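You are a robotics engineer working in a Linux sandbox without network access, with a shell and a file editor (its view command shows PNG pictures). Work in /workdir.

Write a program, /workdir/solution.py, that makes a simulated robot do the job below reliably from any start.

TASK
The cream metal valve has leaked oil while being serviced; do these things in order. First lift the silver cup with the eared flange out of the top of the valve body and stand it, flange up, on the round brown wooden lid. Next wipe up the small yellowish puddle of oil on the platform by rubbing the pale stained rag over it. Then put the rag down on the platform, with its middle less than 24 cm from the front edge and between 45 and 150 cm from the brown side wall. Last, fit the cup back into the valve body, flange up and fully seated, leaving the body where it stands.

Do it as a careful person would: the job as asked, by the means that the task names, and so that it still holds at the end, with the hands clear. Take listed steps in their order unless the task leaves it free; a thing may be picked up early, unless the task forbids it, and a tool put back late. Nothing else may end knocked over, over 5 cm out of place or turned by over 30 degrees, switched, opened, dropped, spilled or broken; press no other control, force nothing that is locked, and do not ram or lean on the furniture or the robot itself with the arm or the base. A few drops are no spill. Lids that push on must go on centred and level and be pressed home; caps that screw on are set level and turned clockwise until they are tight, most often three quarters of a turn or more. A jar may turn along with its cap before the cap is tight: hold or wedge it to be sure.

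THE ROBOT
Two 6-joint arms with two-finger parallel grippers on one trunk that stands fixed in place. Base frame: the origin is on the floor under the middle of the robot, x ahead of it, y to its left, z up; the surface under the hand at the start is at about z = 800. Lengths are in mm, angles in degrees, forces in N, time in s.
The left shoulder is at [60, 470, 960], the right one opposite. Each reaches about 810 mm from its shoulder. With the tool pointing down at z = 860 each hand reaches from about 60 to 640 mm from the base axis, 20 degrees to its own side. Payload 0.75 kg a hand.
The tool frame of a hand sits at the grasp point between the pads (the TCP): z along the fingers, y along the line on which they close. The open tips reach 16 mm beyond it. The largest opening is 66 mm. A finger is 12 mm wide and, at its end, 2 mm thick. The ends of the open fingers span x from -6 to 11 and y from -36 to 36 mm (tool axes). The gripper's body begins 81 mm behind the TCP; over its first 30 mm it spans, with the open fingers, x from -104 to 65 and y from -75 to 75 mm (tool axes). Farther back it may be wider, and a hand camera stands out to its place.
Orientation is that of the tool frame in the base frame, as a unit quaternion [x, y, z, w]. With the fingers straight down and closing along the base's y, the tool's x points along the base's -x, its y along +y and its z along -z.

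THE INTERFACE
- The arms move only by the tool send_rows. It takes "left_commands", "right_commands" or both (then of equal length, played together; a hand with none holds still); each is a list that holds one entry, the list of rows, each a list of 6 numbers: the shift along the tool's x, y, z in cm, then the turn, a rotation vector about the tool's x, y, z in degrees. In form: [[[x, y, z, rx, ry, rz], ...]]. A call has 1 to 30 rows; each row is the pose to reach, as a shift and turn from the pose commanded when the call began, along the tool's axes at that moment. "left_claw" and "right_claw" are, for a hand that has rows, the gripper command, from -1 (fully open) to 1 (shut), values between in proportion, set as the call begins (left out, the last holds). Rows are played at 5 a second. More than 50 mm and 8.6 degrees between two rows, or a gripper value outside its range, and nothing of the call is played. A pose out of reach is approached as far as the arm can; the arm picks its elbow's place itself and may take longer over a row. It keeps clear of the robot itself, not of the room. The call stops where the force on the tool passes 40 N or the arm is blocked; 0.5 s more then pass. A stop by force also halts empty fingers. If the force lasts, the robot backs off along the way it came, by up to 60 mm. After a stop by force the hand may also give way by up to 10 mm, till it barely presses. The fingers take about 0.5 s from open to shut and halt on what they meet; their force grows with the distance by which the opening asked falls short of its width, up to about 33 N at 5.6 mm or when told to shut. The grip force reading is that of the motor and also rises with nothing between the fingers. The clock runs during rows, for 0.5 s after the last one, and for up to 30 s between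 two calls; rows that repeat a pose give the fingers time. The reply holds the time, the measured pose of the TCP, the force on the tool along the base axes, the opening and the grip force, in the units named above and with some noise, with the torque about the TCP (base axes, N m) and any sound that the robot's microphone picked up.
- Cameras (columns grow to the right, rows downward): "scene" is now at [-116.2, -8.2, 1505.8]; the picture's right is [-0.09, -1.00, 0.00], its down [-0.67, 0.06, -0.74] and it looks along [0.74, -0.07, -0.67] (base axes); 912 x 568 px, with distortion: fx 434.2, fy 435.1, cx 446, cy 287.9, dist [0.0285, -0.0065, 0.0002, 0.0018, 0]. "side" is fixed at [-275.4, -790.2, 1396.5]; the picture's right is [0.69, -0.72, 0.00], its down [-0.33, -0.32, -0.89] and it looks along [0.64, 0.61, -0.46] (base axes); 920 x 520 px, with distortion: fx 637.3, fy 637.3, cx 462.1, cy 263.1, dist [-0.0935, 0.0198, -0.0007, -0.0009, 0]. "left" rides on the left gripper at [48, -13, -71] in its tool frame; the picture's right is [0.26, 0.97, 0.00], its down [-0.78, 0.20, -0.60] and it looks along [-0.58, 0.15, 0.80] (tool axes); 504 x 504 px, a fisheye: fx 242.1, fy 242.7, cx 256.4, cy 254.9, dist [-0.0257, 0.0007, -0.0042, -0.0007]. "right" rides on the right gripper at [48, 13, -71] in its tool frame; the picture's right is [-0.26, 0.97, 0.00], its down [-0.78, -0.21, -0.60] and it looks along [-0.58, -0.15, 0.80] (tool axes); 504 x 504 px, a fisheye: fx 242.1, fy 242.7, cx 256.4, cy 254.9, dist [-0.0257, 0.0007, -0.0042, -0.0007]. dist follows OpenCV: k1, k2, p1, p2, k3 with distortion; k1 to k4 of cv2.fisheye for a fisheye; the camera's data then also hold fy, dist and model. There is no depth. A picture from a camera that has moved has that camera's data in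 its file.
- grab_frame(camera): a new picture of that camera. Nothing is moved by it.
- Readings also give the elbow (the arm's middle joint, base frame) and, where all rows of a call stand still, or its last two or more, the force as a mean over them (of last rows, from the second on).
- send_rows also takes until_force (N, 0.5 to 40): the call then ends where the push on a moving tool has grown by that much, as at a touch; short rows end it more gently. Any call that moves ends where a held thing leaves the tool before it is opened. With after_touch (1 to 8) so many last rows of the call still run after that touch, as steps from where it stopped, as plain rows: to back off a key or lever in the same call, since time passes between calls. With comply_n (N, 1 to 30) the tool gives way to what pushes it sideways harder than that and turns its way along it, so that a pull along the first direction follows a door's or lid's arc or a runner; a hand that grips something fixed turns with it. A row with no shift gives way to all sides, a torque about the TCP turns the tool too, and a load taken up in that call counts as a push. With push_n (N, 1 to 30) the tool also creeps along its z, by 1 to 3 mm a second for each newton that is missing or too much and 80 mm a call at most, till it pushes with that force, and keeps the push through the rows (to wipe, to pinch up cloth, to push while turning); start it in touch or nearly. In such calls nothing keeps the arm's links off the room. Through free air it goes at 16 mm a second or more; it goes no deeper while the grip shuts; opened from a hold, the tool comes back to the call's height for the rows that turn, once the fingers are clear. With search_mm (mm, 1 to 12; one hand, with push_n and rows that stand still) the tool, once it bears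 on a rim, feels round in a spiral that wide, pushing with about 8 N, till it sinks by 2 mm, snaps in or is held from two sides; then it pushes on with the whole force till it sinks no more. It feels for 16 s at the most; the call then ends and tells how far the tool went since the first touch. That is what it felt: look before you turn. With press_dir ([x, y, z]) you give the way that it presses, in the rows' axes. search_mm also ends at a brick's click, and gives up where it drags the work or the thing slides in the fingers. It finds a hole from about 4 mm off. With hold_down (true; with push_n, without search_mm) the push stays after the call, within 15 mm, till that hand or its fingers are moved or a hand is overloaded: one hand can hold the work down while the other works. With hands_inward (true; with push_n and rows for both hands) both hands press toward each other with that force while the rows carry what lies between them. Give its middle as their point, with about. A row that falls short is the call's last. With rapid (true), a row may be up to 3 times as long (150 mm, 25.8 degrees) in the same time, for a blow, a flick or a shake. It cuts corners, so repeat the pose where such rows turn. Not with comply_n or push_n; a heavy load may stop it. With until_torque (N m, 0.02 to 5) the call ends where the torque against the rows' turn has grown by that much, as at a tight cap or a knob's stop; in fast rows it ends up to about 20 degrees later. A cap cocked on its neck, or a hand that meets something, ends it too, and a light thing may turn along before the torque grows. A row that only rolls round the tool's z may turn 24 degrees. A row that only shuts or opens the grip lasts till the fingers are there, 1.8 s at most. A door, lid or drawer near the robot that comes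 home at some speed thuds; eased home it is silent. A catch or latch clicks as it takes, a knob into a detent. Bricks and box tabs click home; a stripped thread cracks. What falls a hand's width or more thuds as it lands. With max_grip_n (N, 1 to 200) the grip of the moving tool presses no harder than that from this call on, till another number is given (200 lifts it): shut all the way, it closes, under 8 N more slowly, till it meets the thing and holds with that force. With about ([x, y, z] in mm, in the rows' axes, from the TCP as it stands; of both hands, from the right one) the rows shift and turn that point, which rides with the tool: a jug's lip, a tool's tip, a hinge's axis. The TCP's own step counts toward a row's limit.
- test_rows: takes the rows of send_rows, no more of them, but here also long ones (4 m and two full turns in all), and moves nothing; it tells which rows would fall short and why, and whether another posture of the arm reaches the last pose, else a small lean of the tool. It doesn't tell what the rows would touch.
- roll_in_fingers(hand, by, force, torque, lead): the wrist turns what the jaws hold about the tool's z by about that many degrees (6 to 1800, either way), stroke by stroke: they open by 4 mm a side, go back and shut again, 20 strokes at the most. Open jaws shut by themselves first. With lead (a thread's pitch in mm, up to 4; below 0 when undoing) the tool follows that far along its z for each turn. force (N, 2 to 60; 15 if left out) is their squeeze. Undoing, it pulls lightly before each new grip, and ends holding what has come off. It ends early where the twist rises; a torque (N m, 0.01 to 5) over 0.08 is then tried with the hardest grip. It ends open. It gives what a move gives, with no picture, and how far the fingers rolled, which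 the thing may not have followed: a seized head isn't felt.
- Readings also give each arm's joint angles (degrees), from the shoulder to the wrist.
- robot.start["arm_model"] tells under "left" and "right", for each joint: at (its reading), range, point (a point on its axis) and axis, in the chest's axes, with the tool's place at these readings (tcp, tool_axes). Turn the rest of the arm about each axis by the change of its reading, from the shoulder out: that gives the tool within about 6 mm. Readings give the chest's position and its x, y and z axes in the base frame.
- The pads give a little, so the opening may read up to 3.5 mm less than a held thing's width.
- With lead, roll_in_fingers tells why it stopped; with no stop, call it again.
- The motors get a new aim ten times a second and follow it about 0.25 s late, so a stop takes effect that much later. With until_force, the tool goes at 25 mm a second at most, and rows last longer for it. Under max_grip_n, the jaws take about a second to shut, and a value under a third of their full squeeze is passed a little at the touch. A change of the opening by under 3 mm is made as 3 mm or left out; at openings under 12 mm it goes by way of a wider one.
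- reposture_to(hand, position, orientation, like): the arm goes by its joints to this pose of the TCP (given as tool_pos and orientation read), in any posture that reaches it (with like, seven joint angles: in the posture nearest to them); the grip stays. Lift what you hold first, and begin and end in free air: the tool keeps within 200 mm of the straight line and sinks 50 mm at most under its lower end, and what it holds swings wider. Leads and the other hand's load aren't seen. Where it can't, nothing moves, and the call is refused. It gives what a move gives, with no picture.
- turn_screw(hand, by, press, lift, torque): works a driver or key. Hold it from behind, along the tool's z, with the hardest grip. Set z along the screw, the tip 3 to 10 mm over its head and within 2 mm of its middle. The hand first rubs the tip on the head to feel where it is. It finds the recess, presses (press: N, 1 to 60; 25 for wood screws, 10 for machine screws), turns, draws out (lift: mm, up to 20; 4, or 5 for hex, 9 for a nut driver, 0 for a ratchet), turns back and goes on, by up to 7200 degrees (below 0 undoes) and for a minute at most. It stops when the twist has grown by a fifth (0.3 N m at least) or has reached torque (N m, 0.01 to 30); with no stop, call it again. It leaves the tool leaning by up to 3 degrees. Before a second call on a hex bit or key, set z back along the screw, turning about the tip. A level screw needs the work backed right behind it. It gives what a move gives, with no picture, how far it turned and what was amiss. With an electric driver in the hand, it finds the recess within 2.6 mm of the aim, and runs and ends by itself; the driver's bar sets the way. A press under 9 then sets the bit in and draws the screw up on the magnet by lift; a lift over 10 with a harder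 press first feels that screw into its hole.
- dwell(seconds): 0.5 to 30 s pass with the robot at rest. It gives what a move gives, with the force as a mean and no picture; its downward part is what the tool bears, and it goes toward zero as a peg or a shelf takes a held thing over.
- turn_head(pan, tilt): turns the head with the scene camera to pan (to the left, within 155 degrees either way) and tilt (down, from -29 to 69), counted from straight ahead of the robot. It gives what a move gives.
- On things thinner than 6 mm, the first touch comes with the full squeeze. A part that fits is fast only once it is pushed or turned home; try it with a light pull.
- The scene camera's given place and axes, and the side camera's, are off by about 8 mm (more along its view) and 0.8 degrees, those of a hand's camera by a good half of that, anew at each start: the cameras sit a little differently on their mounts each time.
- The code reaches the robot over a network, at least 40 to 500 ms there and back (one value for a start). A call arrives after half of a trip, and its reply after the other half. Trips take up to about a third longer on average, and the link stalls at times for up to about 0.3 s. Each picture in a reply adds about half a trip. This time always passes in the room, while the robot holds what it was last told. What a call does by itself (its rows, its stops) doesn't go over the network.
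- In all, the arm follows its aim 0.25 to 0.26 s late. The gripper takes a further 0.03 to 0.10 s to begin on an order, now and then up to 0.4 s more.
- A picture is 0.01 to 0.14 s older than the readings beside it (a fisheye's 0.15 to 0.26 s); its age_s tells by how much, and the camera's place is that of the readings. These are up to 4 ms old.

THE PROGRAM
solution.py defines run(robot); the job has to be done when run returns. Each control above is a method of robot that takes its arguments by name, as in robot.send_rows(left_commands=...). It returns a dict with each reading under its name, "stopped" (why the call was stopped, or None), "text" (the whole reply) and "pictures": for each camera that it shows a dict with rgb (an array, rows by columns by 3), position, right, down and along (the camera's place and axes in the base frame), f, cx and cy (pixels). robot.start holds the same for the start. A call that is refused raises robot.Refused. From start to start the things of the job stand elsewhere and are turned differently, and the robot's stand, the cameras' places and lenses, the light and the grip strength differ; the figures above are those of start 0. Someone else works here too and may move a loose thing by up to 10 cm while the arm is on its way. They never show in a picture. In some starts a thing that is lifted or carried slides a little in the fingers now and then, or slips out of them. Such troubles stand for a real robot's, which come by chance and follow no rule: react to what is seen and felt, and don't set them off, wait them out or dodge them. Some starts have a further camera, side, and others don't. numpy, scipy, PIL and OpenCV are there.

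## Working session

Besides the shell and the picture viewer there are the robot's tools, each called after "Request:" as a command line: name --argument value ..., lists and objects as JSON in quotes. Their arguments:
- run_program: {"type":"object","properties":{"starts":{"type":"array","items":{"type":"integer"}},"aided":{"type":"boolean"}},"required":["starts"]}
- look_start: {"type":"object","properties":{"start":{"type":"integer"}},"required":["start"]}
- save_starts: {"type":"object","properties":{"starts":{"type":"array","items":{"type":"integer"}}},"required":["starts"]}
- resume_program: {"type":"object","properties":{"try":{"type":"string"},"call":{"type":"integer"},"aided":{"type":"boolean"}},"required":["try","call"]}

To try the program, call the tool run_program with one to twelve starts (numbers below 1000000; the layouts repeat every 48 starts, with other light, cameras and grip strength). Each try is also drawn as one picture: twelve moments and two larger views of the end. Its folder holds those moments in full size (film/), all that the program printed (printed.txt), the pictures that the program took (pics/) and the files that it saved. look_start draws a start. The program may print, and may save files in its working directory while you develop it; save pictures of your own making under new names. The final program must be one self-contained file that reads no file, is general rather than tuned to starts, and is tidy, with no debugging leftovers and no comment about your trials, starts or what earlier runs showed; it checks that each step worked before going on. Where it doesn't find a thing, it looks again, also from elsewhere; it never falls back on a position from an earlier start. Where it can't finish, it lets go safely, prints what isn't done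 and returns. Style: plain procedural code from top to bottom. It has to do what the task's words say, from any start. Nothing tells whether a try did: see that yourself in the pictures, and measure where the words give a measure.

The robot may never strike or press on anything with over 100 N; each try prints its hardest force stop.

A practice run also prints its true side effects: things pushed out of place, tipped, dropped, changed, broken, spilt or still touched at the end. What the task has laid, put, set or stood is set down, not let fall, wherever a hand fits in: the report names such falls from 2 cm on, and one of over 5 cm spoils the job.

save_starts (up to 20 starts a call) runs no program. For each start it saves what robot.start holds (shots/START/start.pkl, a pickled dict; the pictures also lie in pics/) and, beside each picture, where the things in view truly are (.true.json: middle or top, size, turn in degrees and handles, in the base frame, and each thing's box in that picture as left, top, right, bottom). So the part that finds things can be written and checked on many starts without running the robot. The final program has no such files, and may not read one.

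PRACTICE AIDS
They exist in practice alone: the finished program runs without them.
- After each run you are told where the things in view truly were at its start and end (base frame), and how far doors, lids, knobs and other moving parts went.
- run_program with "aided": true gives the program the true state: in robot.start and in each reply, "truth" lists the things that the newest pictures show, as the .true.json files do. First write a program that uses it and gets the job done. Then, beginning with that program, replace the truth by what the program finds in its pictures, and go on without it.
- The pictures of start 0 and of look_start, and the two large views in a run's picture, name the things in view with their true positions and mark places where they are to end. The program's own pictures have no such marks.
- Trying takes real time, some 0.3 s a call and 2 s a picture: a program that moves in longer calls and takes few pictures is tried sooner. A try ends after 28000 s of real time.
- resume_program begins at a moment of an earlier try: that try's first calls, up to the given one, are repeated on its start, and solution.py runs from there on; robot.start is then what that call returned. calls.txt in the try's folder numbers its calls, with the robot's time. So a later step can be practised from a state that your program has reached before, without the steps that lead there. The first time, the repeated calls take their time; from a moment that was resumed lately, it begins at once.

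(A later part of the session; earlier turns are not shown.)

View /tmp/a.png

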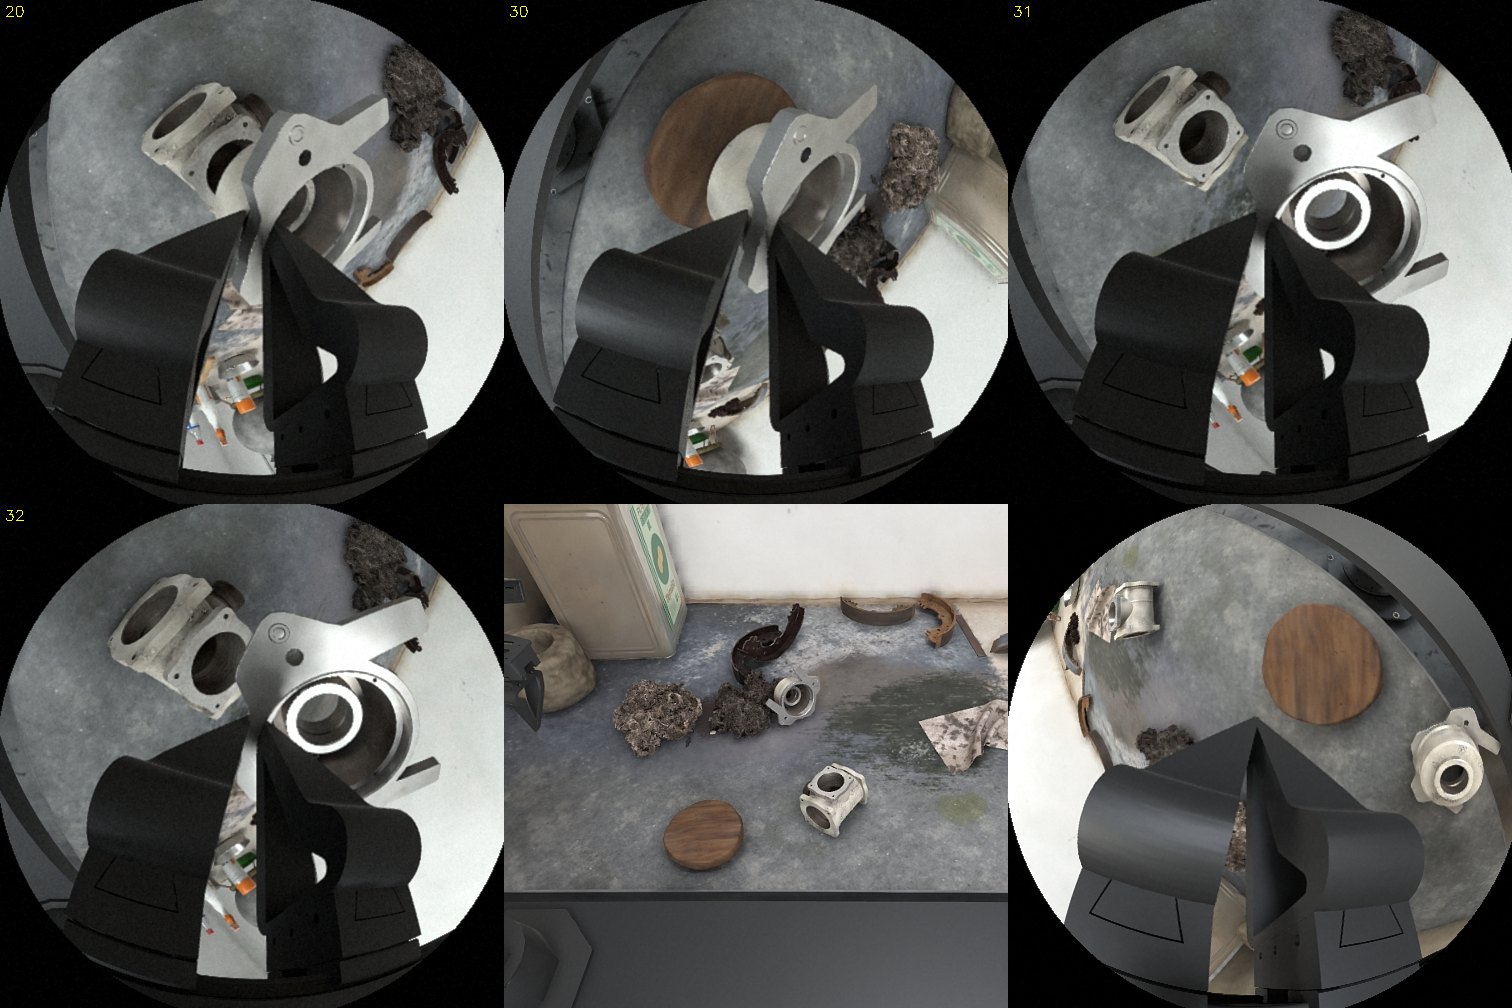

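```bash
cd /workdir/dev; wc -l p*_*.py dbg.py; cat mk; cat p1_head.py p2_arm.py
```

```text
  105 p1_head.py
  161 p2_arm.py
  236 p3_cam.py
   85 p4_things.py
  142 p5_find.py
  113 p6_look.py
  219 p7_cup.py
  136 p8_rag.py
   52 p9_job.py
   38 dbg.py
 1287 total
#!/bin/bash
cd /workdir/dev; (cat p[0-9]_*.py; echo; cat dbg.py; echo "$2"; cat $1) > ../solution.py
"""Service the valve: cup onto the lid, wipe up the oil, lay the rag down, cup back into the body.

Lengths are in mm and angles in degrees. A pose is a 4 x 4 matrix in the base frame.
"""
import cv2
import numpy as np
from scipy import ndimage, optimize
from scipy.spatial.transform import Rotation

HANDS = ("left", "right")
UP = np.array([0.0, 0.0, 1.0])

# The arms: the readings that are real joints, how far each joint's command has to lead it
# before it moves, and how far the command lies off it under the arm's own weight.
JOINTS = [0, 1, 3, 4, 5, 6]
JOINT_PLAY = np.array([0.15, 1.05, 0.36, 0.12, 0.2, 0.18])
JOINT_SAG = np.array([0.0, -1.2, -0.4, 0.0, 0.3, 0.0])
MAX_OPENING, CUP_OPENING = 66.0, 36.0
TRAVEL_Z = 1010.0
PARKING = {"left": (300.0, 440.0, 1090.0), "right": (300.0, -480.0, 1100.0)}
TIP = np.array([3.0, 0.0, 16.0])  # the middle of the fingertips in the tool frame

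# The room.
PLATFORM_Z = 800.0
WORK_AREA = (240, 720, -620, 560)  # x from, x to, y from, y to
CELL = 2.0  # the grid of pictures that are laid flat

# The things. The cup's frame is in the middle of its flange's top, with the two legs toward -y.
# The body's frame is in the mouth of its socket, with the threaded stub toward -y.
FLANGE_HALF = [(7.0, 48.5), (11.9, 45.3), (16.4, 40.3), (23.0, 36.0), (29.5, 31.0), (34.6, 25.5), (49.8, 24.0),
               (63.8, 4.2), (63.6, -0.3), (50.4, -17.8), (51.4, -54.0), (37.2, -55.0), (34.4, -23.8), (29.0, -29.2),
               (22.5, -34.4), (15.5, -38.0), (8.0, -40.3), (0.0, -41.1)]
CUP_HEIGHT, SEAT_DEPTH = 56.0, 8.5
CUP_GRIPS = [(90, 18.5), (52, 13.0), (129, 13.0), (-90, 13.5), (-104, 13.5), (-76, 13.5)]  # bearing, depth of the tips
BODY_HEIGHT, BODY_LEAN, SOCKET_RADIUS = 85.0, 7.0, 23.0
LID_RADIUS, LID_HEIGHT = 65.0, 38.0


class Trouble(Exception):
    """A step can't be finished."""


class Mishap(Exception):
    """An attempt has failed, and another can be made."""


# ---------------------------------------------------------------- poses

def make_pose(position=(0, 0, 0), rotation=np.eye(3)):
    pose = np.eye(4)
    pose[:3, :3] = rotation
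    pose[:3, 3] = position
    return pose


def turn(vector):
    return Rotation.from_rotvec(np.asarray(vector, float), degrees=True).as_matrix()


def turn_vector(rotation):
    return Rotation.from_matrix(rotation).as_rotvec(degrees=True)


def apply(pose, points):
    return np.asarray(points, float) @ pose[:3, :3].T + pose[:3, 3]


def shifted(pose, shift):
    return make_pose(pose[:3, 3] + shift, pose[:3, :3])


def backed(tool, distance):
    return shifted(tool, -distance * tool[:3, 2])


def nudged(pose, step):
    """The pose after a shift and a turn about its own origin, both along the base axes."""
    return make_pose(pose[:3, 3] + step[:3], turn(step[3:]) @ pose[:3, :3])


def difference(start, goal):
    """The step that nudges start into goal."""
    return np.r_[goal[:3, 3] - start[:3, 3], turn_vector(goal[:3, :3] @ start[:3, :3].T)]


def length(vector):
    return np.linalg.norm(vector, axis=-1)


def unit(vector):
    return vector / np.maximum(length(vector), 1e-9)[..., None]


def wrap(angle):
    return (angle + 180.0) % 360.0 - 180.0


def angle_between(a, b):
    return np.degrees(np.arccos(np.clip(np.dot(a, b), -1.0, 1.0)))


def yaw_of(pose):
    return np.degrees(np.arctan2(pose[1, 0], pose[0, 0]))


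# ---------------------------------------------------------------- the arms

def new_bot(robot):
    """Everything that is known about the robot."""
    return {"robot": robot, "read": robot.start, "arms": robot.start["arm_model"],
            "chest": np.array(robot.start["chest position"], float), "drift": np.zeros(3),
            "bias": {hand: np.zeros(6) for hand in HANDS},
            "slack": {hand: np.zeros(6) for hand in HANDS},
            "mount": {hand: np.eye(4) for hand in HANDS}}


def forward(bot, hand, angles):
    """The tool's pose at these joint angles, and its change per degree of each joint."""
    model = bot["arms"][hand]
    link = make_pose(bot["chest"])
    axes, points = [], []
    for joint, angle in zip(JOINTS, angles):
        axis, point = unit(np.array(model["axis"][joint])), np.array(model["point"][joint])
        axes.append(link[:3, :3] @ axis)
        points.append(apply(link, point))
        rotation = turn(axis * (angle - model["at"][joint]))
        link = link @ make_pose(point - rotation @ point, rotation)
    pose = link @ make_pose(model["tcp"], turn(turn_vector(np.array(model["tool_axes"]).T)))
    axes = np.array(axes)
    return pose, np.vstack([np.radians(np.cross(axes, pose[:3, 3] - points)).T, axes.T])


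def solve_joints(bot, hand, goal, angles):
    """The joint angles near the given ones that bring the tool to goal, or as near as they can."""
    scale = np.array([1, 1, 1, 4, 4, 4.0])
    for _ in range(40):
        pose, jacobian = forward(bot, hand, angles)
        miss = difference(pose, goal) * scale
        if length(miss) < 0.02:
            break
        jacobian = jacobian * scale[:, None]
        step = np.linalg.solve(jacobian.T @ jacobian + 0.01 * np.eye(6), jacobian.T @ miss)
        angles = angles + step * min(1.0, 15.0 / np.abs(step).max())
    return angles


def read_pose(bot, hand):
    read = bot["read"]
    return make_pose(read[hand + "_tool_pos"], Rotation.from_quat(read[hand + "_orientation"]).as_matrix())


def joint_angles(bot, hand):
    """The true joint angles: the readings, sharpened by the finer reading of the tool's place, and the joints' bias."""
    angles = np.array(bot["read"][hand + "_joint angles"], float)[JOINTS]
    pose, jacobian = forward(bot, hand, angles)
    miss = difference(pose, read_pose(bot, hand))
    return angles + np.linalg.solve(jacobian.T @ jacobian + 8.0 * np.eye(6), jacobian.T @ miss) + bot["bias"][hand]


def tool_pose(bot, hand):
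    return forward(bot, hand, joint_angles(bot, hand))[0]


def follow(bot, hand, path, rest=1, **options):
    """Play a list of joint angles, leading each joint by its play in the way that it has to go."""
    start = joint_angles(bot, hand)
    lead = bot["slack"][hand]
    offset = JOINT_SAG - bot["bias"][hand]
    back = np.linalg.inv(forward(bot, hand, start + offset + lead)[0])
    track = np.vstack([start, path])
    rows = []
    for index in range(1, len(track)):
        ahead = track[min(index + 2, len(track) - 1)] - track[index - 1]
        urge = np.clip((np.abs(ahead) - 0.05) / 0.35, 0.0, 1.0)
        lead = lead + urge * (np.sign(ahead) * JOINT_PLAY - lead)
        row = back @ forward(bot, hand, track[index] + offset + lead)[0]
        rows.append([float(value) for value in np.r_[row[:3, 3] / 10.0, turn_vector(row[:3, :3])]])
    bot["read"] = bot["robot"].send_rows(**{hand + "_commands": [rows + rows[-1:] * rest]}, **options)
    reached = joint_angles(bot, hand)
    log_follow(bot, hand, start, track[-1], reached, lead, rest, options)
    moved = np.clip((np.abs(reached - start) - 0.08) / 0.15, 0.0, 1.0)
    way = np.sign(np.where(np.abs(reached - start) > 1.0, lead, reached - start))
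    stuck = np.clip(lead + track[-1] - reached, -JOINT_PLAY, JOINT_PLAY)
    bot["slack"][hand] = stuck + moved * (way * JOINT_PLAY - stuck)
    if bot["read"]["stopped"]:
        bot["slack"][hand] = np.clip(-JOINT_SAG, -JOINT_PLAY, JOINT_PLAY)
        log('  STOPPED', reached, bot["read"][hand + "_contact_force"], bot["read"]["stopped"])
    return bot["read"]["stopped"]


def posture(bot, hand, goal):
    """The joint angles for goal with the elbow up, and their margin to the ranges' ends, a straight elbow or wrist."""
    model = bot["arms"][hand]
    way = goal[:3, 3] - 200.0 * goal[:3, 2] - shoulder(bot, hand)
    waist = np.degrees(np.arctan2(way[1], way[0])) * model["axis"][0][2]
    angles = np.array([waist, 20.0, 80.0, 0.0, 80.0, 0.0])
    angles[5] = wrap(yaw_of(goal) - yaw_of(forward(bot, hand, angles)[0]))
    angles = wrap(solve_joints(bot, hand, goal, angles))
    low, high = np.array(model["range"], float)[JOINTS].T
    miss = length(difference(forward(bot, hand, angles)[0], goal))
    margin = min(*(angles - low), *(high - angles), 0.45 * (angles[2] - 22.0), angles[4] - 10.0)
    return angles, -miss if miss > 1.0 else float(margin)


def shoulder(bot, hand):
    return bot["chest"] + bot["arms"][hand]["point"][1]


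def straight_path(bot, hand, goal, speed):
    """The joint angles, row by row, that take the tool to goal in a straight line with a soft start and end."""
    start, first = tool_pose(bot, hand), joint_angles(bot, hand)
    swing, shift = posture(bot, hand, goal)[0] - first, goal[:3, 3] - start[:3, 3]
    count = int(np.ceil(max(2.0, 5.0 * length(shift) / speed, (abs(swing[0]) + length(swing[3:])) / 4.5)))
    shares = np.arange(1, count + 1) / count
    path = []
    for share in shares - 0.5 * np.sin(2 * np.pi * shares) / (2 * np.pi):
        angles = first + swing * share
        pose = make_pose(start[:3, 3] + shift * share, forward(bot, hand, angles)[0][:3, :3])
        path.append(solve_joints(bot, hand, pose, angles))
    return path


def move(bot, hand, goal, speed=150.0, rest=1):
    """Go to goal. Returns why it was stopped, or None.

    With the elbow nearly straight, the joints' friction alone can read as a force that stops the arm; then it goes on.
    """
    for _ in range(3):
        path, stopped = straight_path(bot, hand, goal, speed), None
        while path and not stopped:
            stopped, path = follow(bot, hand, path[:27], rest if len(path) <= 27 else 0), path[27:]
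        if not stopped or joint_angles(bot, hand)[2] > 70.0:
            break
        speed = min(speed, 40.0)
    return stopped


def settle(bot, hand, goal, tolerance, speed):
    """Go to goal and correct until the readings agree with it."""
    for _ in range(3):
        miss = difference(tool_pose(bot, hand), goal)
        if length(miss[:2]) < tolerance and abs(miss[2]) < 1.5 * tolerance and length(miss[3:]) < tolerance:
            break
        move(bot, hand, goal, speed)


def press_down(bot, hand, force):
    """Let the hand creep down until it bears on something, for 15 mm or so at most."""
    start = tool_pose(bot, hand)
    down = [float(value) for value in -start[2, :3]]
    gone = 0.0
    for count in range(4):
        bot["read"] = bot["robot"].send_rows(**{hand + "_commands": [[[0.0] * 6] * 5]}, push_n=force, press_dir=down)
        before, gone = gone, start[2, 3] - tool_pose(bot, hand)[2, 3]
        if count > 0 and gone - before < 0.6 or gone > 15.0:
            break


def set_opening(bot, hand, opening, rows=3, **options):
    claw = 1.0 - 2.0 * opening / MAX_OPENING
    bot["read"] = bot["robot"].send_rows(
        **{hand + "_commands": [[[0.0] * 6] * rows], hand + "_claw": float(claw)}, **options)
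    return bot["read"][hand + "_opening"]
```

```bash
cd /workdir/dev; cat p3_cam.py p4_things.py
```

```text
# ---------------------------------------------------------------- cameras

def project(picture, points):
    """The pixels at which points of the base frame appear."""
    local = (np.asarray(points, float) - picture["pose"][:3, 3]) @ picture["pose"][:3, :3]
    x, y, z = local[..., 0], local[..., 1], local[..., 2]
    k = picture["dist"]
    if picture["model"] == "fisheye":
        radius = np.hypot(x, y) + 1e-9
        angle = np.minimum(np.arctan2(radius, z), 1.5)
        square = angle ** 2
        gain = angle * (1 + square * (k[0] + square * (k[1] + square * (k[2] + square * k[3])))) / radius
        a, b = x * gain, y * gain
    else:
        z = np.maximum(z, 0.45 * np.hypot(x, y) + 1e-6)
        x, y = x / z, y / z
        square = x * x + y * y
        gain = 1 + square * (k[0] + square * (k[1] + square * k[4]))
        a = x * gain + 2 * k[2] * x * y + k[3] * (square + 2 * x * x)
        b = y * gain + 2 * k[3] * x * y + k[2] * (square + 2 * y * y)
    return np.stack([picture["f"] * a + picture["cx"], picture["fy"] * b + picture["cy"]], axis=-1)


def sample(image, pixels, order=1):
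    return ndimage.map_coordinates(image, [pixels[..., 1], pixels[..., 0]], order=order, mode="nearest")


def share_in_view(picture, points):
    return sample(picture["free"], project(picture, points), order=0).mean()


def finger_edges(opening):
    """Points and directions along the fingers' outlines as a hand camera sees them, in the tool frame."""
    points, tangents = [], []
    for side in (-1, 1):
        for start, end, count in (((17.8, 21.8, -30), (9.0, 3.1, 13.7), 20), ((6.0, 0, 16), (0.2, 0, 16), 8),
                                  ((-2.2, 0.3, 13.4), (-25.1, 6.6, -50), 25)):
            line = (np.linspace(start, end, count) + [0, opening / 2, 0]) * [1, side, 1]
            points.append(line)
            tangents.append(np.tile(side * unit(line[-1] - line[0]), (count, 1)))
    return np.vstack(points), np.vstack(tangents)


def open_view(picture, tool, opening):
    """The pixels of a hand camera that show the room rather than the gripper or the lens's black border."""
    free = np.zeros(picture["grey"].shape, np.uint8)
    cv2.circle(free, (int(picture["cx"]), int(picture["cy"])), int(0.99 * picture["f"]), 1, -1)
    tip = [(8.5, 0, 16), (-1.3, 0, 16), (8.5, 2.2, 16), (-1.3, 2.2, 16)]
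    knee = [(18, 4.5, -30), (-18, 4.5, -30), (18, 22, -30), (-18, 22, -30)]
    root = [(27, 5, -42), (27, 28, -42), (-27, 6, -52), (-27, 28, -52), (20, 8, -66), (20, 30, -66)]
    base = [(-24, 8, -80), (-24, 34, -80), (20, 8, -80), (20, 34, -80)]
    for side in (-1, 1):
        for corners in (tip + knee, knee + root, root + base):
            corners = (np.array(corners) + [0, opening / 2, 0]) * [1, side, 1]
            between = np.linspace(corners[:, None], corners[None, :], 5).reshape(-1, 3)
            pixels = np.round(project(picture, apply(tool, between))).astype(np.int32)
            cv2.fillConvexPoly(free, cv2.convexHull(pixels), 0)
    rail = np.r_[np.linspace((-18, -150, -76), (-18, 150, -76), 20), np.linspace((-18, 150, -130), (-18, -150, -130), 20)]
    cv2.fillPoly(free, [np.round(project(picture, apply(tool, rail))).astype(np.int32)], 0)
    return cv2.erode(free, np.ones((5, 5), np.uint8))


def prepare(bot, camera, shot):
    """A picture with its camera's corrected pose, a smoothed grey image and a mask of the usable pixels."""
    picture = {"fy": shot["f"], "dist": np.zeros(5), "model": "radial", **shot}
    axes = np.column_stack([shot["right"], shot["down"], shot["along"]])
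    picture["pose"] = make_pose(shot["position"], turn(turn_vector(axes)))
    picture["grey"] = ndimage.gaussian_filter(np.sqrt(shot["rgb"].mean(axis=2)), 0.7)
    picture["free"] = np.ones(picture["grey"].shape, np.uint8)
    if camera in HANDS:
        tool = picture["tool"] = tool_pose(bot, camera)
        picture["opening"] = bot["read"][camera + "_opening"]
        picture["pose"] = tool @ bot["mount"][camera] @ np.linalg.inv(read_pose(bot, camera)) @ picture["pose"]
        picture["motors"] = joint_angles(bot, camera) - bot["bias"][camera]
        picture["free"] = open_view(picture, tool, picture["opening"])
    else:
        picture["pose"] = shifted(picture["pose"], bot["drift"])
    picture["free"][[0, -1], :] = 0
    picture["free"][:, [0, -1]] = 0
    return picture


def look(bot, camera):
    if camera in HANDS:
        bot["read"] = bot["robot"].dwell(seconds=0.5)
    return prepare(bot, camera, bot["robot"].grab_frame(camera=camera)["pictures"][camera])


# ---------------------------------------------------------------- fitting outlines to pictures

def outline_in_picture(picture, pose, points, tangents):
    """The pixels of an outline and their normals, which point to the outline's bright side."""
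    pixels = project(picture, apply(pose, points))
    along = unit(project(picture, apply(pose, points + 0.1 * tangents)) - pixels)
    return pixels, np.stack([-along[..., 1], along[..., 0]], axis=-1)


def nearest_edges(picture, pixels, normals, reach):
    """For each pixel the offset along its normal to the best edge within reach, and that edge's strength."""
    steps = np.arange(-reach - 1.5, reach + 1.51, 0.5)
    places = pixels[:, None] + normals[:, None] * steps[None, :, None]
    grey = sample(picture["grey"], places)
    rise = (grey[:, 4:] - grey[:, :-4]) * sample(picture["free"], places[:, 2:-2], order=0)
    before, here, after = rise[:, :-2], rise[:, 1:-1], rise[:, 2:]
    steps = steps[3:-3]
    peaks = np.where((here >= before) & (here >= after), np.maximum(here, 0), 0)
    best = np.argmax(np.sqrt(peaks) * (1 - 0.5 * (steps / reach) ** 2), axis=1)
    pick = (np.arange(len(best)), best)
    fine = (after[pick] - before[pick]) / np.maximum(4 * here[pick] - 2 * before[pick] - 2 * after[pick], 1e-6)
    return steps[best] + 0.5 * np.clip(fine, -1, 1), peaks[pick]


def fit_outline(pictures, edges, pose, spread, reaches=(8, 5, 3, 2), prior=None):
    """Refine a thing's pose so that its edges lie on those of the pictures.

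    edges(eye, picture) gives the points and directions of the thing's edges as seen from eye, in its own frame.
    spread tells how far the pose may stray from prior along and about the base axes.
    Returns the pose and the share of the outline in view that lies on an edge.
    """
    prior = pose if prior is None else prior
    stiffness = 1.0 / np.asarray(spread, float) ** 2
    share = 0.0
    for reach in reaches:
        matches = []
        for picture in pictures:
            points, tangents = edges(apply(np.linalg.inv(pose), picture["pose"][:3, 3]), picture)
            pixels, normals = outline_in_picture(picture, pose, points, tangents)
            seen = sample(picture["free"], pixels, order=0) > 0
            offsets, strengths = nearest_edges(picture, pixels[seen], normals[seen], reach)
            targets = pixels[seen] + normals[seen] * offsets[:, None]
            matches.append((picture, points[seen], normals[seen], targets, np.clip(strengths / 0.7 - 0.2, 0, 1)))
        trust = np.concatenate([match[4] for match in matches])
        if len(trust) < 25:
            return pose, 0.0
        for _ in range(4):
            tried = [pose] + [nudged(pose, 0.01 * axis) for axis in np.eye(6)]
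            misses = np.array([np.concatenate([((project(picture, apply(trial, points)) - targets) * normals).sum(axis=1)
                                               for picture, points, normals, targets, _ in matches]) for trial in tried])
            slopes = (misses[1:] - misses[0]) / 0.01
            scale = 0.25 * reach
            weights = trust / (1 + (misses[0] / scale) ** 2) / (2 * scale) ** 2
            step = np.linalg.solve((slopes * weights) @ slopes.T + np.diag(stiffness),
                                   stiffness * difference(pose, prior) - (slopes * weights) @ misses[0])
            pose = nudged(pose, step)
        share = float(np.mean(trust * np.exp(-0.5 * (misses[0] / 0.8) ** 2)))
    return pose, share


def best_fit(picture, edges, poses, spread, tries=6):
    """Rank many poses by how near their outlines come to edges of the right direction, and refine the best."""
    down, across = np.gradient(ndimage.gaussian_filter(picture["grey"], 1.0))
    strength = np.hypot(down, across) + 0.04
    nearness = np.array([ndimage.gaussian_filter(ndimage.maximum_filter(
        np.maximum((np.cos(angle) * across + np.sin(angle) * down) / strength, 0) ** 6, 5), 1.5)
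        for angle in np.arange(16) * np.pi / 8])
    points, tangents = edges(apply(np.linalg.inv(poses[0]), picture["pose"][:3, 3]), picture)
    ends = np.stack([points, points + 0.1 * tangents])[:, ::2]
    pixels, ahead = project(picture, np.einsum("pij,enj->epni", poses[:, :3, :3], ends) + poses[:, None, :3, 3])
    ways = np.round(np.arctan2(ahead[..., 0] - pixels[..., 0], pixels[..., 1] - ahead[..., 1]) * 8 / np.pi).astype(int) % 16
    columns, rows = np.moveaxis(np.clip(np.round(pixels).astype(int), 0, np.array(strength.shape[::-1]) - 1), -1, 0)
    scores = ((nearness[ways, rows, columns] - 0.2) * picture["free"][rows, columns]).sum(axis=1)
    fits = [fit_outline([picture], edges, poses[index], spread, (10, 6, 4, 3, 2, 2), prior=poses[0])
            for index in [0, *np.argsort(-scores)[:tries]]]
    return max(fits, key=lambda fit: fit[1])


def scattered(pose, spread, pivot=None, count=4000):
    """The pose and many others around it, shifted along the base axes and turned about pivot."""
    pivot = pose[:3, 3] if pivot is None else pivot
    steps = np.random.default_rng(0).uniform(-1, 1, (count, 6)) * spread
    steps[0] = 0.0
    poses = np.tile(pose, (count, 1, 1))
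    poses[:, :3, 3] -= pivot
    poses[:, :3] = turn(steps[:, 3:]) @ poses[:, :3]
    poses[:, :3, 3] += pivot + steps[:, :3]
    return poses


def top_view(picture, image, z, box):
    """The picture laid flat on the plane at height z, and its usable cells. Rows run along x and columns along y."""
    x, y = np.meshgrid(np.arange(box[0], box[1], CELL), np.arange(box[2], box[3], CELL), indexing="ij")
    pixels = project(picture, np.stack([x, y, np.full(x.shape, float(z))], axis=-1)).astype(np.float32)
    flat = cv2.remap(image.astype(np.float32), pixels, None, cv2.INTER_LINEAR, borderMode=cv2.BORDER_REPLICATE)
    return flat, cv2.remap(picture["free"], pixels, None, cv2.INTER_NEAREST) > 0


def cell_place(box, cells):
    return np.array([box[0], box[2]]) + np.asarray(cells) * CELL


def search_outline(picture, edges, rotations, z, box, count=5):
    """The likeliest poses, best first, of a thing whose origin is at height z and within box."""
    flat, free = top_view(picture, picture["grey"], z, np.add(box, [-80, 80, -80, 80]))
    slope = np.stack(np.gradient(ndimage.gaussian_filter(flat, 0.7)))
    slope = slope / (np.hypot(*slope) + 0.25) * ndimage.binary_erosion(free)
    slope = ndimage.gaussian_filter(slope, (0, 0.6, 0.6)).astype(np.float32)
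    eye, half = picture["pose"][:3, 3], int(80 / CELL)
    middle = np.array([(box[0] + box[1]) / 2, (box[2] + box[3]) / 2, z])
    found = []
    for rotation in rotations:
        pose = make_pose(middle, rotation)
        points, tangents = edges(apply(np.linalg.inv(pose), eye), picture)
        ends = apply(pose, np.stack([points, points + 0.1 * tangents]))
        ends = eye + (ends - eye) * ((z - eye[2]) / (ends[..., 2] - eye[2]))[..., None]
        bright = np.cross(unit(ends[1] - ends[0]), UP)
        cells = np.clip(np.round((ends[0] - middle)[:, :2] / CELL).astype(int) + half, 0, 2 * half)
        score = 0.0
        for axis in (0, 1):
            kernel = np.zeros((2 * half + 1, 2 * half + 1), np.float32)
            np.add.at(kernel, tuple(cells.T), bright[:, axis] / len(cells))
            score = score + cv2.matchTemplate(slope[axis], kernel, cv2.TM_CCORR)
        best = np.unravel_index(np.argmax(score), score.shape)
        found.append((score[best], make_pose([*cell_place(box, best), z], rotation)))
    found.sort(key=lambda item: -item[0])
    return [pose for _, pose in found[:count]]


def calibrate_camera(bot, hand, pictures):
    """Find where a hand's camera truly sits from the fingers' outlines. Returns how well they fit."""
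    pictures = [{**picture, "pose": np.linalg.inv(picture["tool"]) @ picture["pose"],
                 "free": np.ones_like(picture["free"])} for picture in pictures]
    shifts = np.stack(np.meshgrid(np.arange(-12, 12.1, 1.0), np.arange(-10, 10.1, 1.0), np.arange(-14, 14.1, 2.0)), -1)
    shifts = shifts.reshape(-1, 1, 3)
    scores = 0.0
    for picture in pictures:
        points, tangents = finger_edges(picture["opening"])
        pixels, normals = outline_in_picture(picture, np.eye(4), points[::2] + shifts, tangents[::2])
        rise = sample(picture["grey"], pixels + 2 * normals) - sample(picture["grey"], pixels - 2 * normals)
        scores = scores + np.tanh(rise / 1.5).sum(axis=1)
    fingers, share = fit_outline(pictures, lambda eye, picture: finger_edges(picture["opening"]),
                                 make_pose(shifts[np.argmax(scores), 0]), [5, 5, 6, 0.3, 0.3, 0.3], (5, 3, 2, 2), prior=np.eye(4))
    if share > 0.5:
        bot["mount"][hand] = np.linalg.inv(fingers) @ bot["mount"][hand]
    return share


# ---------------------------------------------------------------- the things' shapes

def ring(radius, z, count, bright_outside=True, centre=(0.0, 0.0)):
    angles = np.linspace(0, 2 * np.pi, count, endpoint=False)
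    around = np.column_stack([np.cos(angles), np.sin(angles), np.zeros(count)])
    return radius * around + [*centre, z], np.cross(UP, around) * (1 if bright_outside else -1)


def polyline(corners, z):
    """Points and directions along a level line whose right side is the bright one."""
    points, tangents = [], []
    corners = np.column_stack([corners, np.full(len(corners), z)])
    for start, end in zip(corners, corners[1:]):
        count = max(1, int(length(end - start) / 3.0))
        points.append(start + np.outer((np.arange(count) + 0.5) / count, end - start))
        tangents.append(np.tile(unit(end - start), (count, 1)))
    return np.vstack(points), np.vstack(tangents)


def joined(parts):
    return tuple(np.vstack(column) for column in zip(*parts))


def flange_outline(z=0.0):
    half = np.array(FLANGE_HALF)
    return polyline(np.vstack([half, half[-2::-1] * [-1, 1], half[:1]]), z)


def through_mouth(eye, points, radius, z):
    """Which points below a round mouth at height z can be seen through it."""
    crossing = points + (eye - points) * ((z - points[:, 2]) / (eye[2] - points[:, 2]))[:, None]
    return length(crossing[:, :2]) < radius - 1.0


def cup_edges(eye, picture):
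    """The flange's outline, the bore's edge and the ring on the cup's floor, as far as they show from eye."""
    points, tangents = flange_outline()
    facing = (unit(eye - points) * np.cross(UP, tangents)).sum(axis=1)
    keep = facing < (0.05 if length(eye) < 400 else 1.0)
    parts = [(points[keep], tangents[keep])]
    for radius, z, count, bright_outside in ((32.0, -7.7, 50, True), (21.25, -28.0, 36, False), (15.5, -28.0, 30, True)):
        points, tangents = ring(radius, z, count, bright_outside)
        keep = through_mouth(eye, points, 35.5, 0.0) & (through_mouth(eye, points, 32.0, -7.7) | (z > -10))
        parts.append((points[keep], tangents[keep]))
    return joined(parts)


def body_edges(eye, picture):
    """The socket, the four holes around it and the tops of the side flanges."""
    holes = [ring(2.0, 0.0, 6, centre=(x, y)) for x in (-23.5, 23.5) for y in (-23.5, 23.5)] if length(eye) < 400 else []
    flanges = [polyline([(-49.0, -25.0), (-49.0, 22.0)], -10.5), polyline([(47.2, 22.0), (47.2, -25.0)], -12.0)]
    return joined([ring(SOCKET_RADIUS, 0.0, 80), *holes, *flanges])


def without_cup(picture, cup):
    """The picture with the pixels that the cup hides marked as unusable."""
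    free = picture["free"].copy()
    for z in (0.0, -8.0):
        cv2.fillPoly(free, [np.round(project(picture, apply(cup, flange_outline(z)[0]))).astype(np.int32)], 0)
    wall = np.vstack([ring(radius, z, 36)[0] for radius, z in ((36.0, 0.0), (35.0, -48.0), (21.0, -CUP_HEIGHT))])
    cv2.fillConvexPoly(free, cv2.convexHull(np.round(project(picture, apply(cup, wall))).astype(np.int32)), 0)
    return {**picture, "free": cv2.erode(free, np.ones((5, 5), np.uint8))}


def resting_body(yaw):
    """How the body stands: it leans toward its threaded stub."""
    return turn([0, 0, yaw]) @ turn([BODY_LEAN, 0, 0])


def standing_body(pose):
    """The body as it stands on the platform, at the place of a measured pose."""
    return make_pose([*pose[:2, 3], PLATFORM_Z + BODY_HEIGHT], resting_body(yaw_of(pose)))


def cup_in_body():
    return make_pose([0.0, 0.0, CUP_HEIGHT - SEAT_DEPTH], turn([0, 0, -12.0]))


def grip_on_cup(bearing, depth, lean, flipped):
    """The tool's pose in the cup's frame for a pinch of its wall, one finger in the bore and one under the flange."""
    rotation = turn([-32.0, 0, 0]) @ turn([0, lean, 0]) @ turn([0, 0, 180 * flipped]) @ turn([0, 180, 0])
    tips = np.array([-0.1 * lean, 32.8, -depth])
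    return make_pose(rotation=turn([0, 0, bearing - 90.0])) @ make_pose(tips - rotation @ TIP, rotation)
```

```bash
cd /workdir/dev; cat p5_find.py p6_look.py
```

```text
# ---------------------------------------------------------------- finding things in one picture

def box_around(place, half):
    return place[0] - half, place[0] + half, place[1] - half, place[1] + half


def tints(picture, z, box):
    """Top views of how red, how yellow and how bright things are beside the grey platform, and the usable cells."""
    platform, free = top_view(picture, picture["rgb"], PLATFORM_Z, (260, 500, -500, 560))
    flat, usable = top_view(picture, picture["rgb"], z, box)
    grey = np.median(platform[free], axis=0) if free.any() else np.full(3, 120.0)
    red, green, blue = np.moveaxis(ndimage.gaussian_filter(flat, (1.5, 1.5, 0)) / np.maximum(grey, 1.0), -1, 0)
    return (red - green) / np.maximum(green, 0.3), 2 * green - red - blue, green, ndimage.binary_erosion(usable, iterations=2)


def disc_sum(image, radius):
    span = np.arange(-int(radius / CELL), int(radius / CELL) + 1) * CELL
    disc = (np.hypot(*np.meshgrid(span, span)) <= radius).astype(np.float32)
    return cv2.filter2D(image.astype(np.float32), -1, disc * CELL ** 2, borderType=cv2.BORDER_CONSTANT)


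def find_lid(picture, box=WORK_AREA):
    """The middle of the lid's top: a disc that is red-brown wherever it shows, with grey around it."""
    box = np.add(box, [-70, 70, -70, 70])
    outline_z = PLATFORM_Z + LID_HEIGHT * (0.85 if "tool" in picture else 0.35)  # the head also sees the lid's side
    redness, _, brightness, free = tints(picture, outline_z, box)
    brown = np.clip((redness - 0.16) / 0.03, 0, 1) * ((brightness < 1.2) & free)
    inside, around = disc_sum(brown, LID_RADIUS), disc_sum(brown, LID_RADIUS + 15)
    seen, seen_around = disc_sum(free, LID_RADIUS), disc_sum(free, LID_RADIUS + 15)
    wrong = seen - inside + around - inside
    best = np.unravel_index(np.argmax(inside - wrong), inside.shape)
    if inside[best] < 3500 or wrong[best] > 0.3 * inside[best] or (seen_around - seen)[best] < 1800:
        return None
    return np.array([*cell_place(box, best), PLATFORM_Z + LID_HEIGHT])


def find_puddle(picture, box=WORK_AREA):
    """The middle of the puddle: a small patch that is yellower than all around it."""
    _, yellowness, _, free = tints(picture, PLATFORM_Z, box)
    sums = [disc_sum(np.clip(yellowness, 0, 0.25) * free, radius) for radius in (35, 55, 75)]
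    areas = [disc_sum(free, radius) for radius in (55, 75)]
    contrast = sums[0] / (np.pi * 35 ** 2) - (sums[2] - sums[1]) / (areas[1] - areas[0] + 100)
    best = np.unravel_index(np.argmax(contrast), contrast.shape)
    return np.array([*cell_place(box, best), PLATFORM_Z]) if contrast[best] > 0.06 else None


def find_oil(picture, puddle):
    """The places near the puddle that show oil."""
    box = box_around(puddle, 90)
    redness, yellowness, brightness, free = tints(picture, PLATFORM_Z, box)
    if not free.any():
        return np.zeros((0, 2))
    oil = free & (yellowness > np.percentile(yellowness[free], 30) + 0.085) & (redness < 0.04) & (brightness > 0.6)
    places = cell_place(box, np.argwhere(ndimage.binary_opening(oil)))
    return places[length(places - puddle[:2]) < 80]


def find_rag(picture, near=None):
    """The places that the rag covers. It is pinker than the platform, less red than wood and paler than the waste.

    Given a place near it, it may also be bunched up or partly hidden.
    """
    box, least_area, least_brightness = (WORK_AREA, 8000, 1.05) if near is None else (box_around(near, 240), 1200, 0.6)
    redness, yellowness, brightness, free = tints(picture, PLATFORM_Z + 10.0, box)
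    wood = ndimage.binary_dilation(ndimage.binary_opening(redness > 0.19, iterations=4), iterations=8)
    pink = ndimage.gaussian_filter(redness - yellowness / np.maximum(brightness, 0.3), 2.0)
    labels, count = ndimage.label(ndimage.binary_opening((pink > 0.1) & free & ~wood, iterations=5))
    patches = [labels == label for label in range(1, count + 1)]
    patches = [patch for patch in patches if least_area < patch.sum() * CELL ** 2 < 60000
               and np.percentile(brightness[patch], 75) > least_brightness]
    return cell_place(box, np.argwhere(max(patches, key=np.sum))) if patches else None


def find_front_edge(picture):
    """The x of the platform's front edge, where the grey top gives way to the dark below it."""
    box = (140, 340, -350, 350)
    _, _, brightness, free = tints(picture, PLATFORM_Z, box)
    rise = np.gradient(np.median(brightness, axis=1))
    return box[0] + CELL * np.argmax(rise) if free.mean() > 0.8 and rise.max() > 0.06 else None


def find_side_wall(picture):
    """The y of the brown wall's foot, where the grey of the platform turns brown."""
    box = (280, 520, 500, 1300)
    redness, _, brightness, free = tints(picture, PLATFORM_Z, box)
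    brown = np.where(free & (brightness > 0.55), np.sign(redness - 0.045), 0.0).mean(axis=0)
    grey_so_far = np.cumsum(-brown)
    foot = np.argmax(grey_so_far)
    return box[2] + CELL * foot if min(grey_so_far[foot], grey_so_far[foot] - grey_so_far[-1]) > 20 else None


def find_by_outline(picture, edges, rests, box, needed):
    """The best fit of a thing that lies within box in one of the given ways, each a height and rotations."""
    fits = [fit_outline([picture], edges, guess, [20, 20, 1, 2, 2, 10], (4, 3, 2, 2))
            for z, rotations in rests for guess in search_outline(picture, edges, rotations, z, box)]
    pose, share = max(fits, key=lambda fit: fit[1])
    log('  outline', edges.__name__, '%.2f' % share, pose[:3, 3], '%.0f' % yaw_of(pose))
    return pose if share > needed else None


def find_seated_cup(picture):
    cups = [make_pose([0, 0, PLATFORM_Z + BODY_HEIGHT], resting_body(yaw)) @ cup_in_body() for yaw in range(0, 360, 6)]
    return find_by_outline(picture, cup_edges, [(cups[0][2, 3], [cup[:3, :3] for cup in cups])], WORK_AREA, 0.5)


def find_cup(picture):
    """The cup wherever it is: in the body, on the lid or on the platform, upright or keeled over."""
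    upright = [turn([0, 0, yaw]) for yaw in range(0, 360, 6)]
    seated = [rotation @ resting_body(0) @ cup_in_body()[:3, :3] for rotation in upright]
    keeled = [rotation @ turn(turn([0, 0, way]) @ [37, 0, 0]) for rotation in upright[::2] for way in range(0, 360, 30)]
    rests = [(BODY_HEIGHT + cup_in_body()[2, 3], seated), (LID_HEIGHT + CUP_HEIGHT, upright), (CUP_HEIGHT, upright + keeled)]
    return find_by_outline(picture, cup_edges, [(PLATFORM_Z + z, rotations) for z, rotations in rests], WORK_AREA, 0.5)


def find_body(picture, body):
    """The empty body within a hand's width or so of where it stood."""
    rotations = [resting_body(yaw_of(body) + yaw) for yaw in range(-48, 49, 8)]
    return find_by_outline(picture, body_edges, [(body[2, 3], rotations)], box_around(body[:2, 3], 150), 0.55)


def sight_cup(picture, cup, span=0.0):
    """The cup's exact pose in a hand's picture, close to where it is expected or else within span of that."""
    loose = [20, 20, 20, 20, 20, 20]
    pose, share = best_fit(picture, cup_edges, scattered(cup, [12, 12, 8, 7, 7, 10]), loose)
    rotations = [turn([0, 0, yaw]) @ cup[:3, :3] for yaw in range(-30, 31, 6)]
    for rise in (0, -15, 15):
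        if share < 0.7 and span:
            guess = search_outline(picture, cup_edges, rotations, cup[2, 3] + rise, box_around(cup[:2, 3], span))[0]
            pose, share = max((pose, share), best_fit(picture, cup_edges, scattered(guess, [8, 8, 8, 7, 7, 6]), loose),
                              key=lambda fit: fit[1])
    log('  sight', '%.2f' % share, pose[:3, 3], difference(cup, pose))
    return pose if share > 0.58 else None


def sight_body(picture, body):
    """The empty body's exact pose in a hand's picture, if it stands close to where it is expected."""
    pose, share = best_fit(picture, body_edges, scattered(body, [20, 20, 0, 0, 0, 12]), [15, 15, 0.5, 0.5, 0.5, 6])
    socket = share_in_view(picture, apply(pose, ring(SOCKET_RADIUS, 0.0, 36)[0]))
    log('  body', '%.2f seen %.2f' % (share, socket), pose[:3, 3], difference(body, pose))
    return standing_body(pose) if share > 0.55 and socket > 0.15 else None


# ---------------------------------------------------------------- getting about and looking around

def leaning(bot, hand, position, roll=0.0, lean=0.0):
    """The tool pointing down and outward from its shoulder by lean; without roll the camera is on the near side."""
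    way = np.asarray(position) - shoulder(bot, hand)
    outward = turn([0, 0, np.degrees(np.arctan2(way[1], way[0]))])
    return make_pose(position, outward @ turn([0, -lean, 0]) @ turn([0, 0, roll]) @ turn([0, 180, 0]))


def over(bot, hand, pose, z):
    """The pose lifted to at least z, and drawn toward the shoulder as far as the arm needs for that."""
    pose = shifted(pose, UP * max(0.0, z - pose[2, 3]))
    inward = unit((shoulder(bot, hand) - pose[:3, 3]) * [1, 1, 0])
    for distance in range(0, 300, 10):
        if posture(bot, hand, shifted(pose, distance * inward))[0][2] > 52.0:
            return shifted(pose, distance * inward)
    return pose


def travel(bot, hand, goal):
    """Go up, across and down to goal. Returns why it was stopped, or None."""
    for pose in (over(bot, hand, tool_pose(bot, hand), TRAVEL_Z), over(bot, hand, goal, TRAVEL_Z), goal):
        if length(difference(tool_pose(bot, hand), pose)) > 8.0:
            stopped = move(bot, hand, pose, rest=0)
            if stopped:
                return stopped
    return None


def park(bot, hand):
    travel(bot, hand, leaning(bot, hand, PARKING[hand]))


def view_from_above(bot, hand, place, distance=90.0, roll=0.0, least_lean=0.0):
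    """Hold a hand's camera over a place, clear of everything on the platform, and take a picture."""
    for lean in np.arange(least_lean, 41.0, 5.0):
        pose = leaning(bot, hand, place, roll, lean) @ make_pose([-25.0, 0.0, -distance])
        pose[2, 3] = max(pose[2, 3], TRAVEL_Z)
        if posture(bot, hand, pose)[1] > 13:
            break
    else:
        pose = over(bot, hand, leaning(bot, hand, place, roll, 25.0) @ make_pose([-25.0, 0.0, -distance]), TRAVEL_Z)
    travel(bot, hand, pose)
    return look(bot, hand)


def search(bot, name, finder, pan=0.0):
    """Look for a thing with the head, then with the head turned, then with the hands' cameras."""
    for hand in HANDS:
        park(bot, hand)
    for aside, tilt in ((0, 52), (20, 44), (-20, 60)):
        bot["read"] = bot["robot"].turn_head(pan=pan + aside, tilt=tilt)
        found = finder(look(bot, "scene"))
        if found is not None:
            return found
    for hand, x, y in (("left", 400, 50), ("left", 400, 300), ("left", 400, 600), ("right", 400, -150), ("right", 520, -280)):
        found = finder(view_from_above(bot, hand, np.array([x, y, PLATFORM_Z]), 260.0))
        park(bot, hand)
        if found is not None:
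            return found
    raise Trouble(name + " is nowhere to be seen")


def calibrate_cameras(bot):
    for hand in HANDS:
        for place in (PARKING[hand], np.add(PARKING[hand], [80, 0, -60]) * [1, 0.6, 1]):
            travel(bot, hand, leaning(bot, hand, place))
            pictures = []
            for opening in (25.0, MAX_OPENING):
                set_opening(bot, hand, opening)
                pictures.append(look(bot, hand))
            share = calibrate_camera(bot, hand, pictures)
            log('camera', hand, '%.2f' % share, difference(np.eye(4), bot['mount'][hand]))
            if share > 0.7:
                break
        park(bot, hand)


def solve_biases(bot, sightings, cup):
    """Set the joints' biases so that all sightings of the seated cup agree. Returns it and the largest miss."""
    def misses(values):
        pose, bias = nudged(cup, values[12:]), dict(zip(HANDS, values[:12].reshape(2, 6)))
        seen = [difference(pose, forward(bot, hand, motors + bias[hand])[0] @ local) / [0.6, 0.6, 0.8, 0.5, 0.5, 0.4]
                for hand, motors, local in sightings]
        return np.r_[np.ravel(seen), values / ([1.5, 1, 1, 3.5, 2.5, 3.5] * 2 + [15, 15, 0.5, 0.4, 0.4, 2])]
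    result = optimize.least_squares(misses, np.zeros(18), loss="soft_l1", f_scale=2.0)
    bot["bias"] = dict(zip(HANDS, result.x[:12].reshape(2, 6)))
    return nudged(cup, result.x[12:]), np.abs(result.fun[:-18]).max()


def calibrate_arms(bot):
    """Look at the seated cup from several sides with both hands to learn where they truly are. Returns the cup."""
    for _ in range(4):
        bot["bias"], bot["drift"] = {hand: np.zeros(6) for hand in HANDS}, np.zeros(3)
        seen = search(bot, "the cup in the valve body", find_seated_cup)
        cup = seen = standing_body(seen @ np.linalg.inv(cup_in_body())) @ cup_in_body()
        sightings, miss = [], 0.0
        for hand in reversed(HANDS):
            for roll, lean in ((0, 0), (-70, 10), (70, 20), (140, 25)):
                picture = view_from_above(bot, hand, cup[:3, 3], roll=roll, least_lean=lean)
                pose = sight_cup(picture, cup, span=70.0)
                if pose is not None:
                    sightings.append((hand, picture["motors"], np.linalg.inv(picture["tool"]) @ pose))
                    cup, miss = solve_biases(bot, sightings, seen)
            if hand == "right":
                park(bot, hand)
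        log('bias', len(sightings), 'miss %.1f' % miss, bot['bias'], cup[:3, 3], 'drift', difference(seen, cup))
        if miss < 6.0 and all(sum(sighting[0] == hand for sighting in sightings) >= 2 for hand in HANDS):
            bot["drift"] = (cup[:3, 3] - seen[:3, 3]) * [1, 1, 0]
            return cup
    raise Trouble("the hands' views of the cup don't agree")
```

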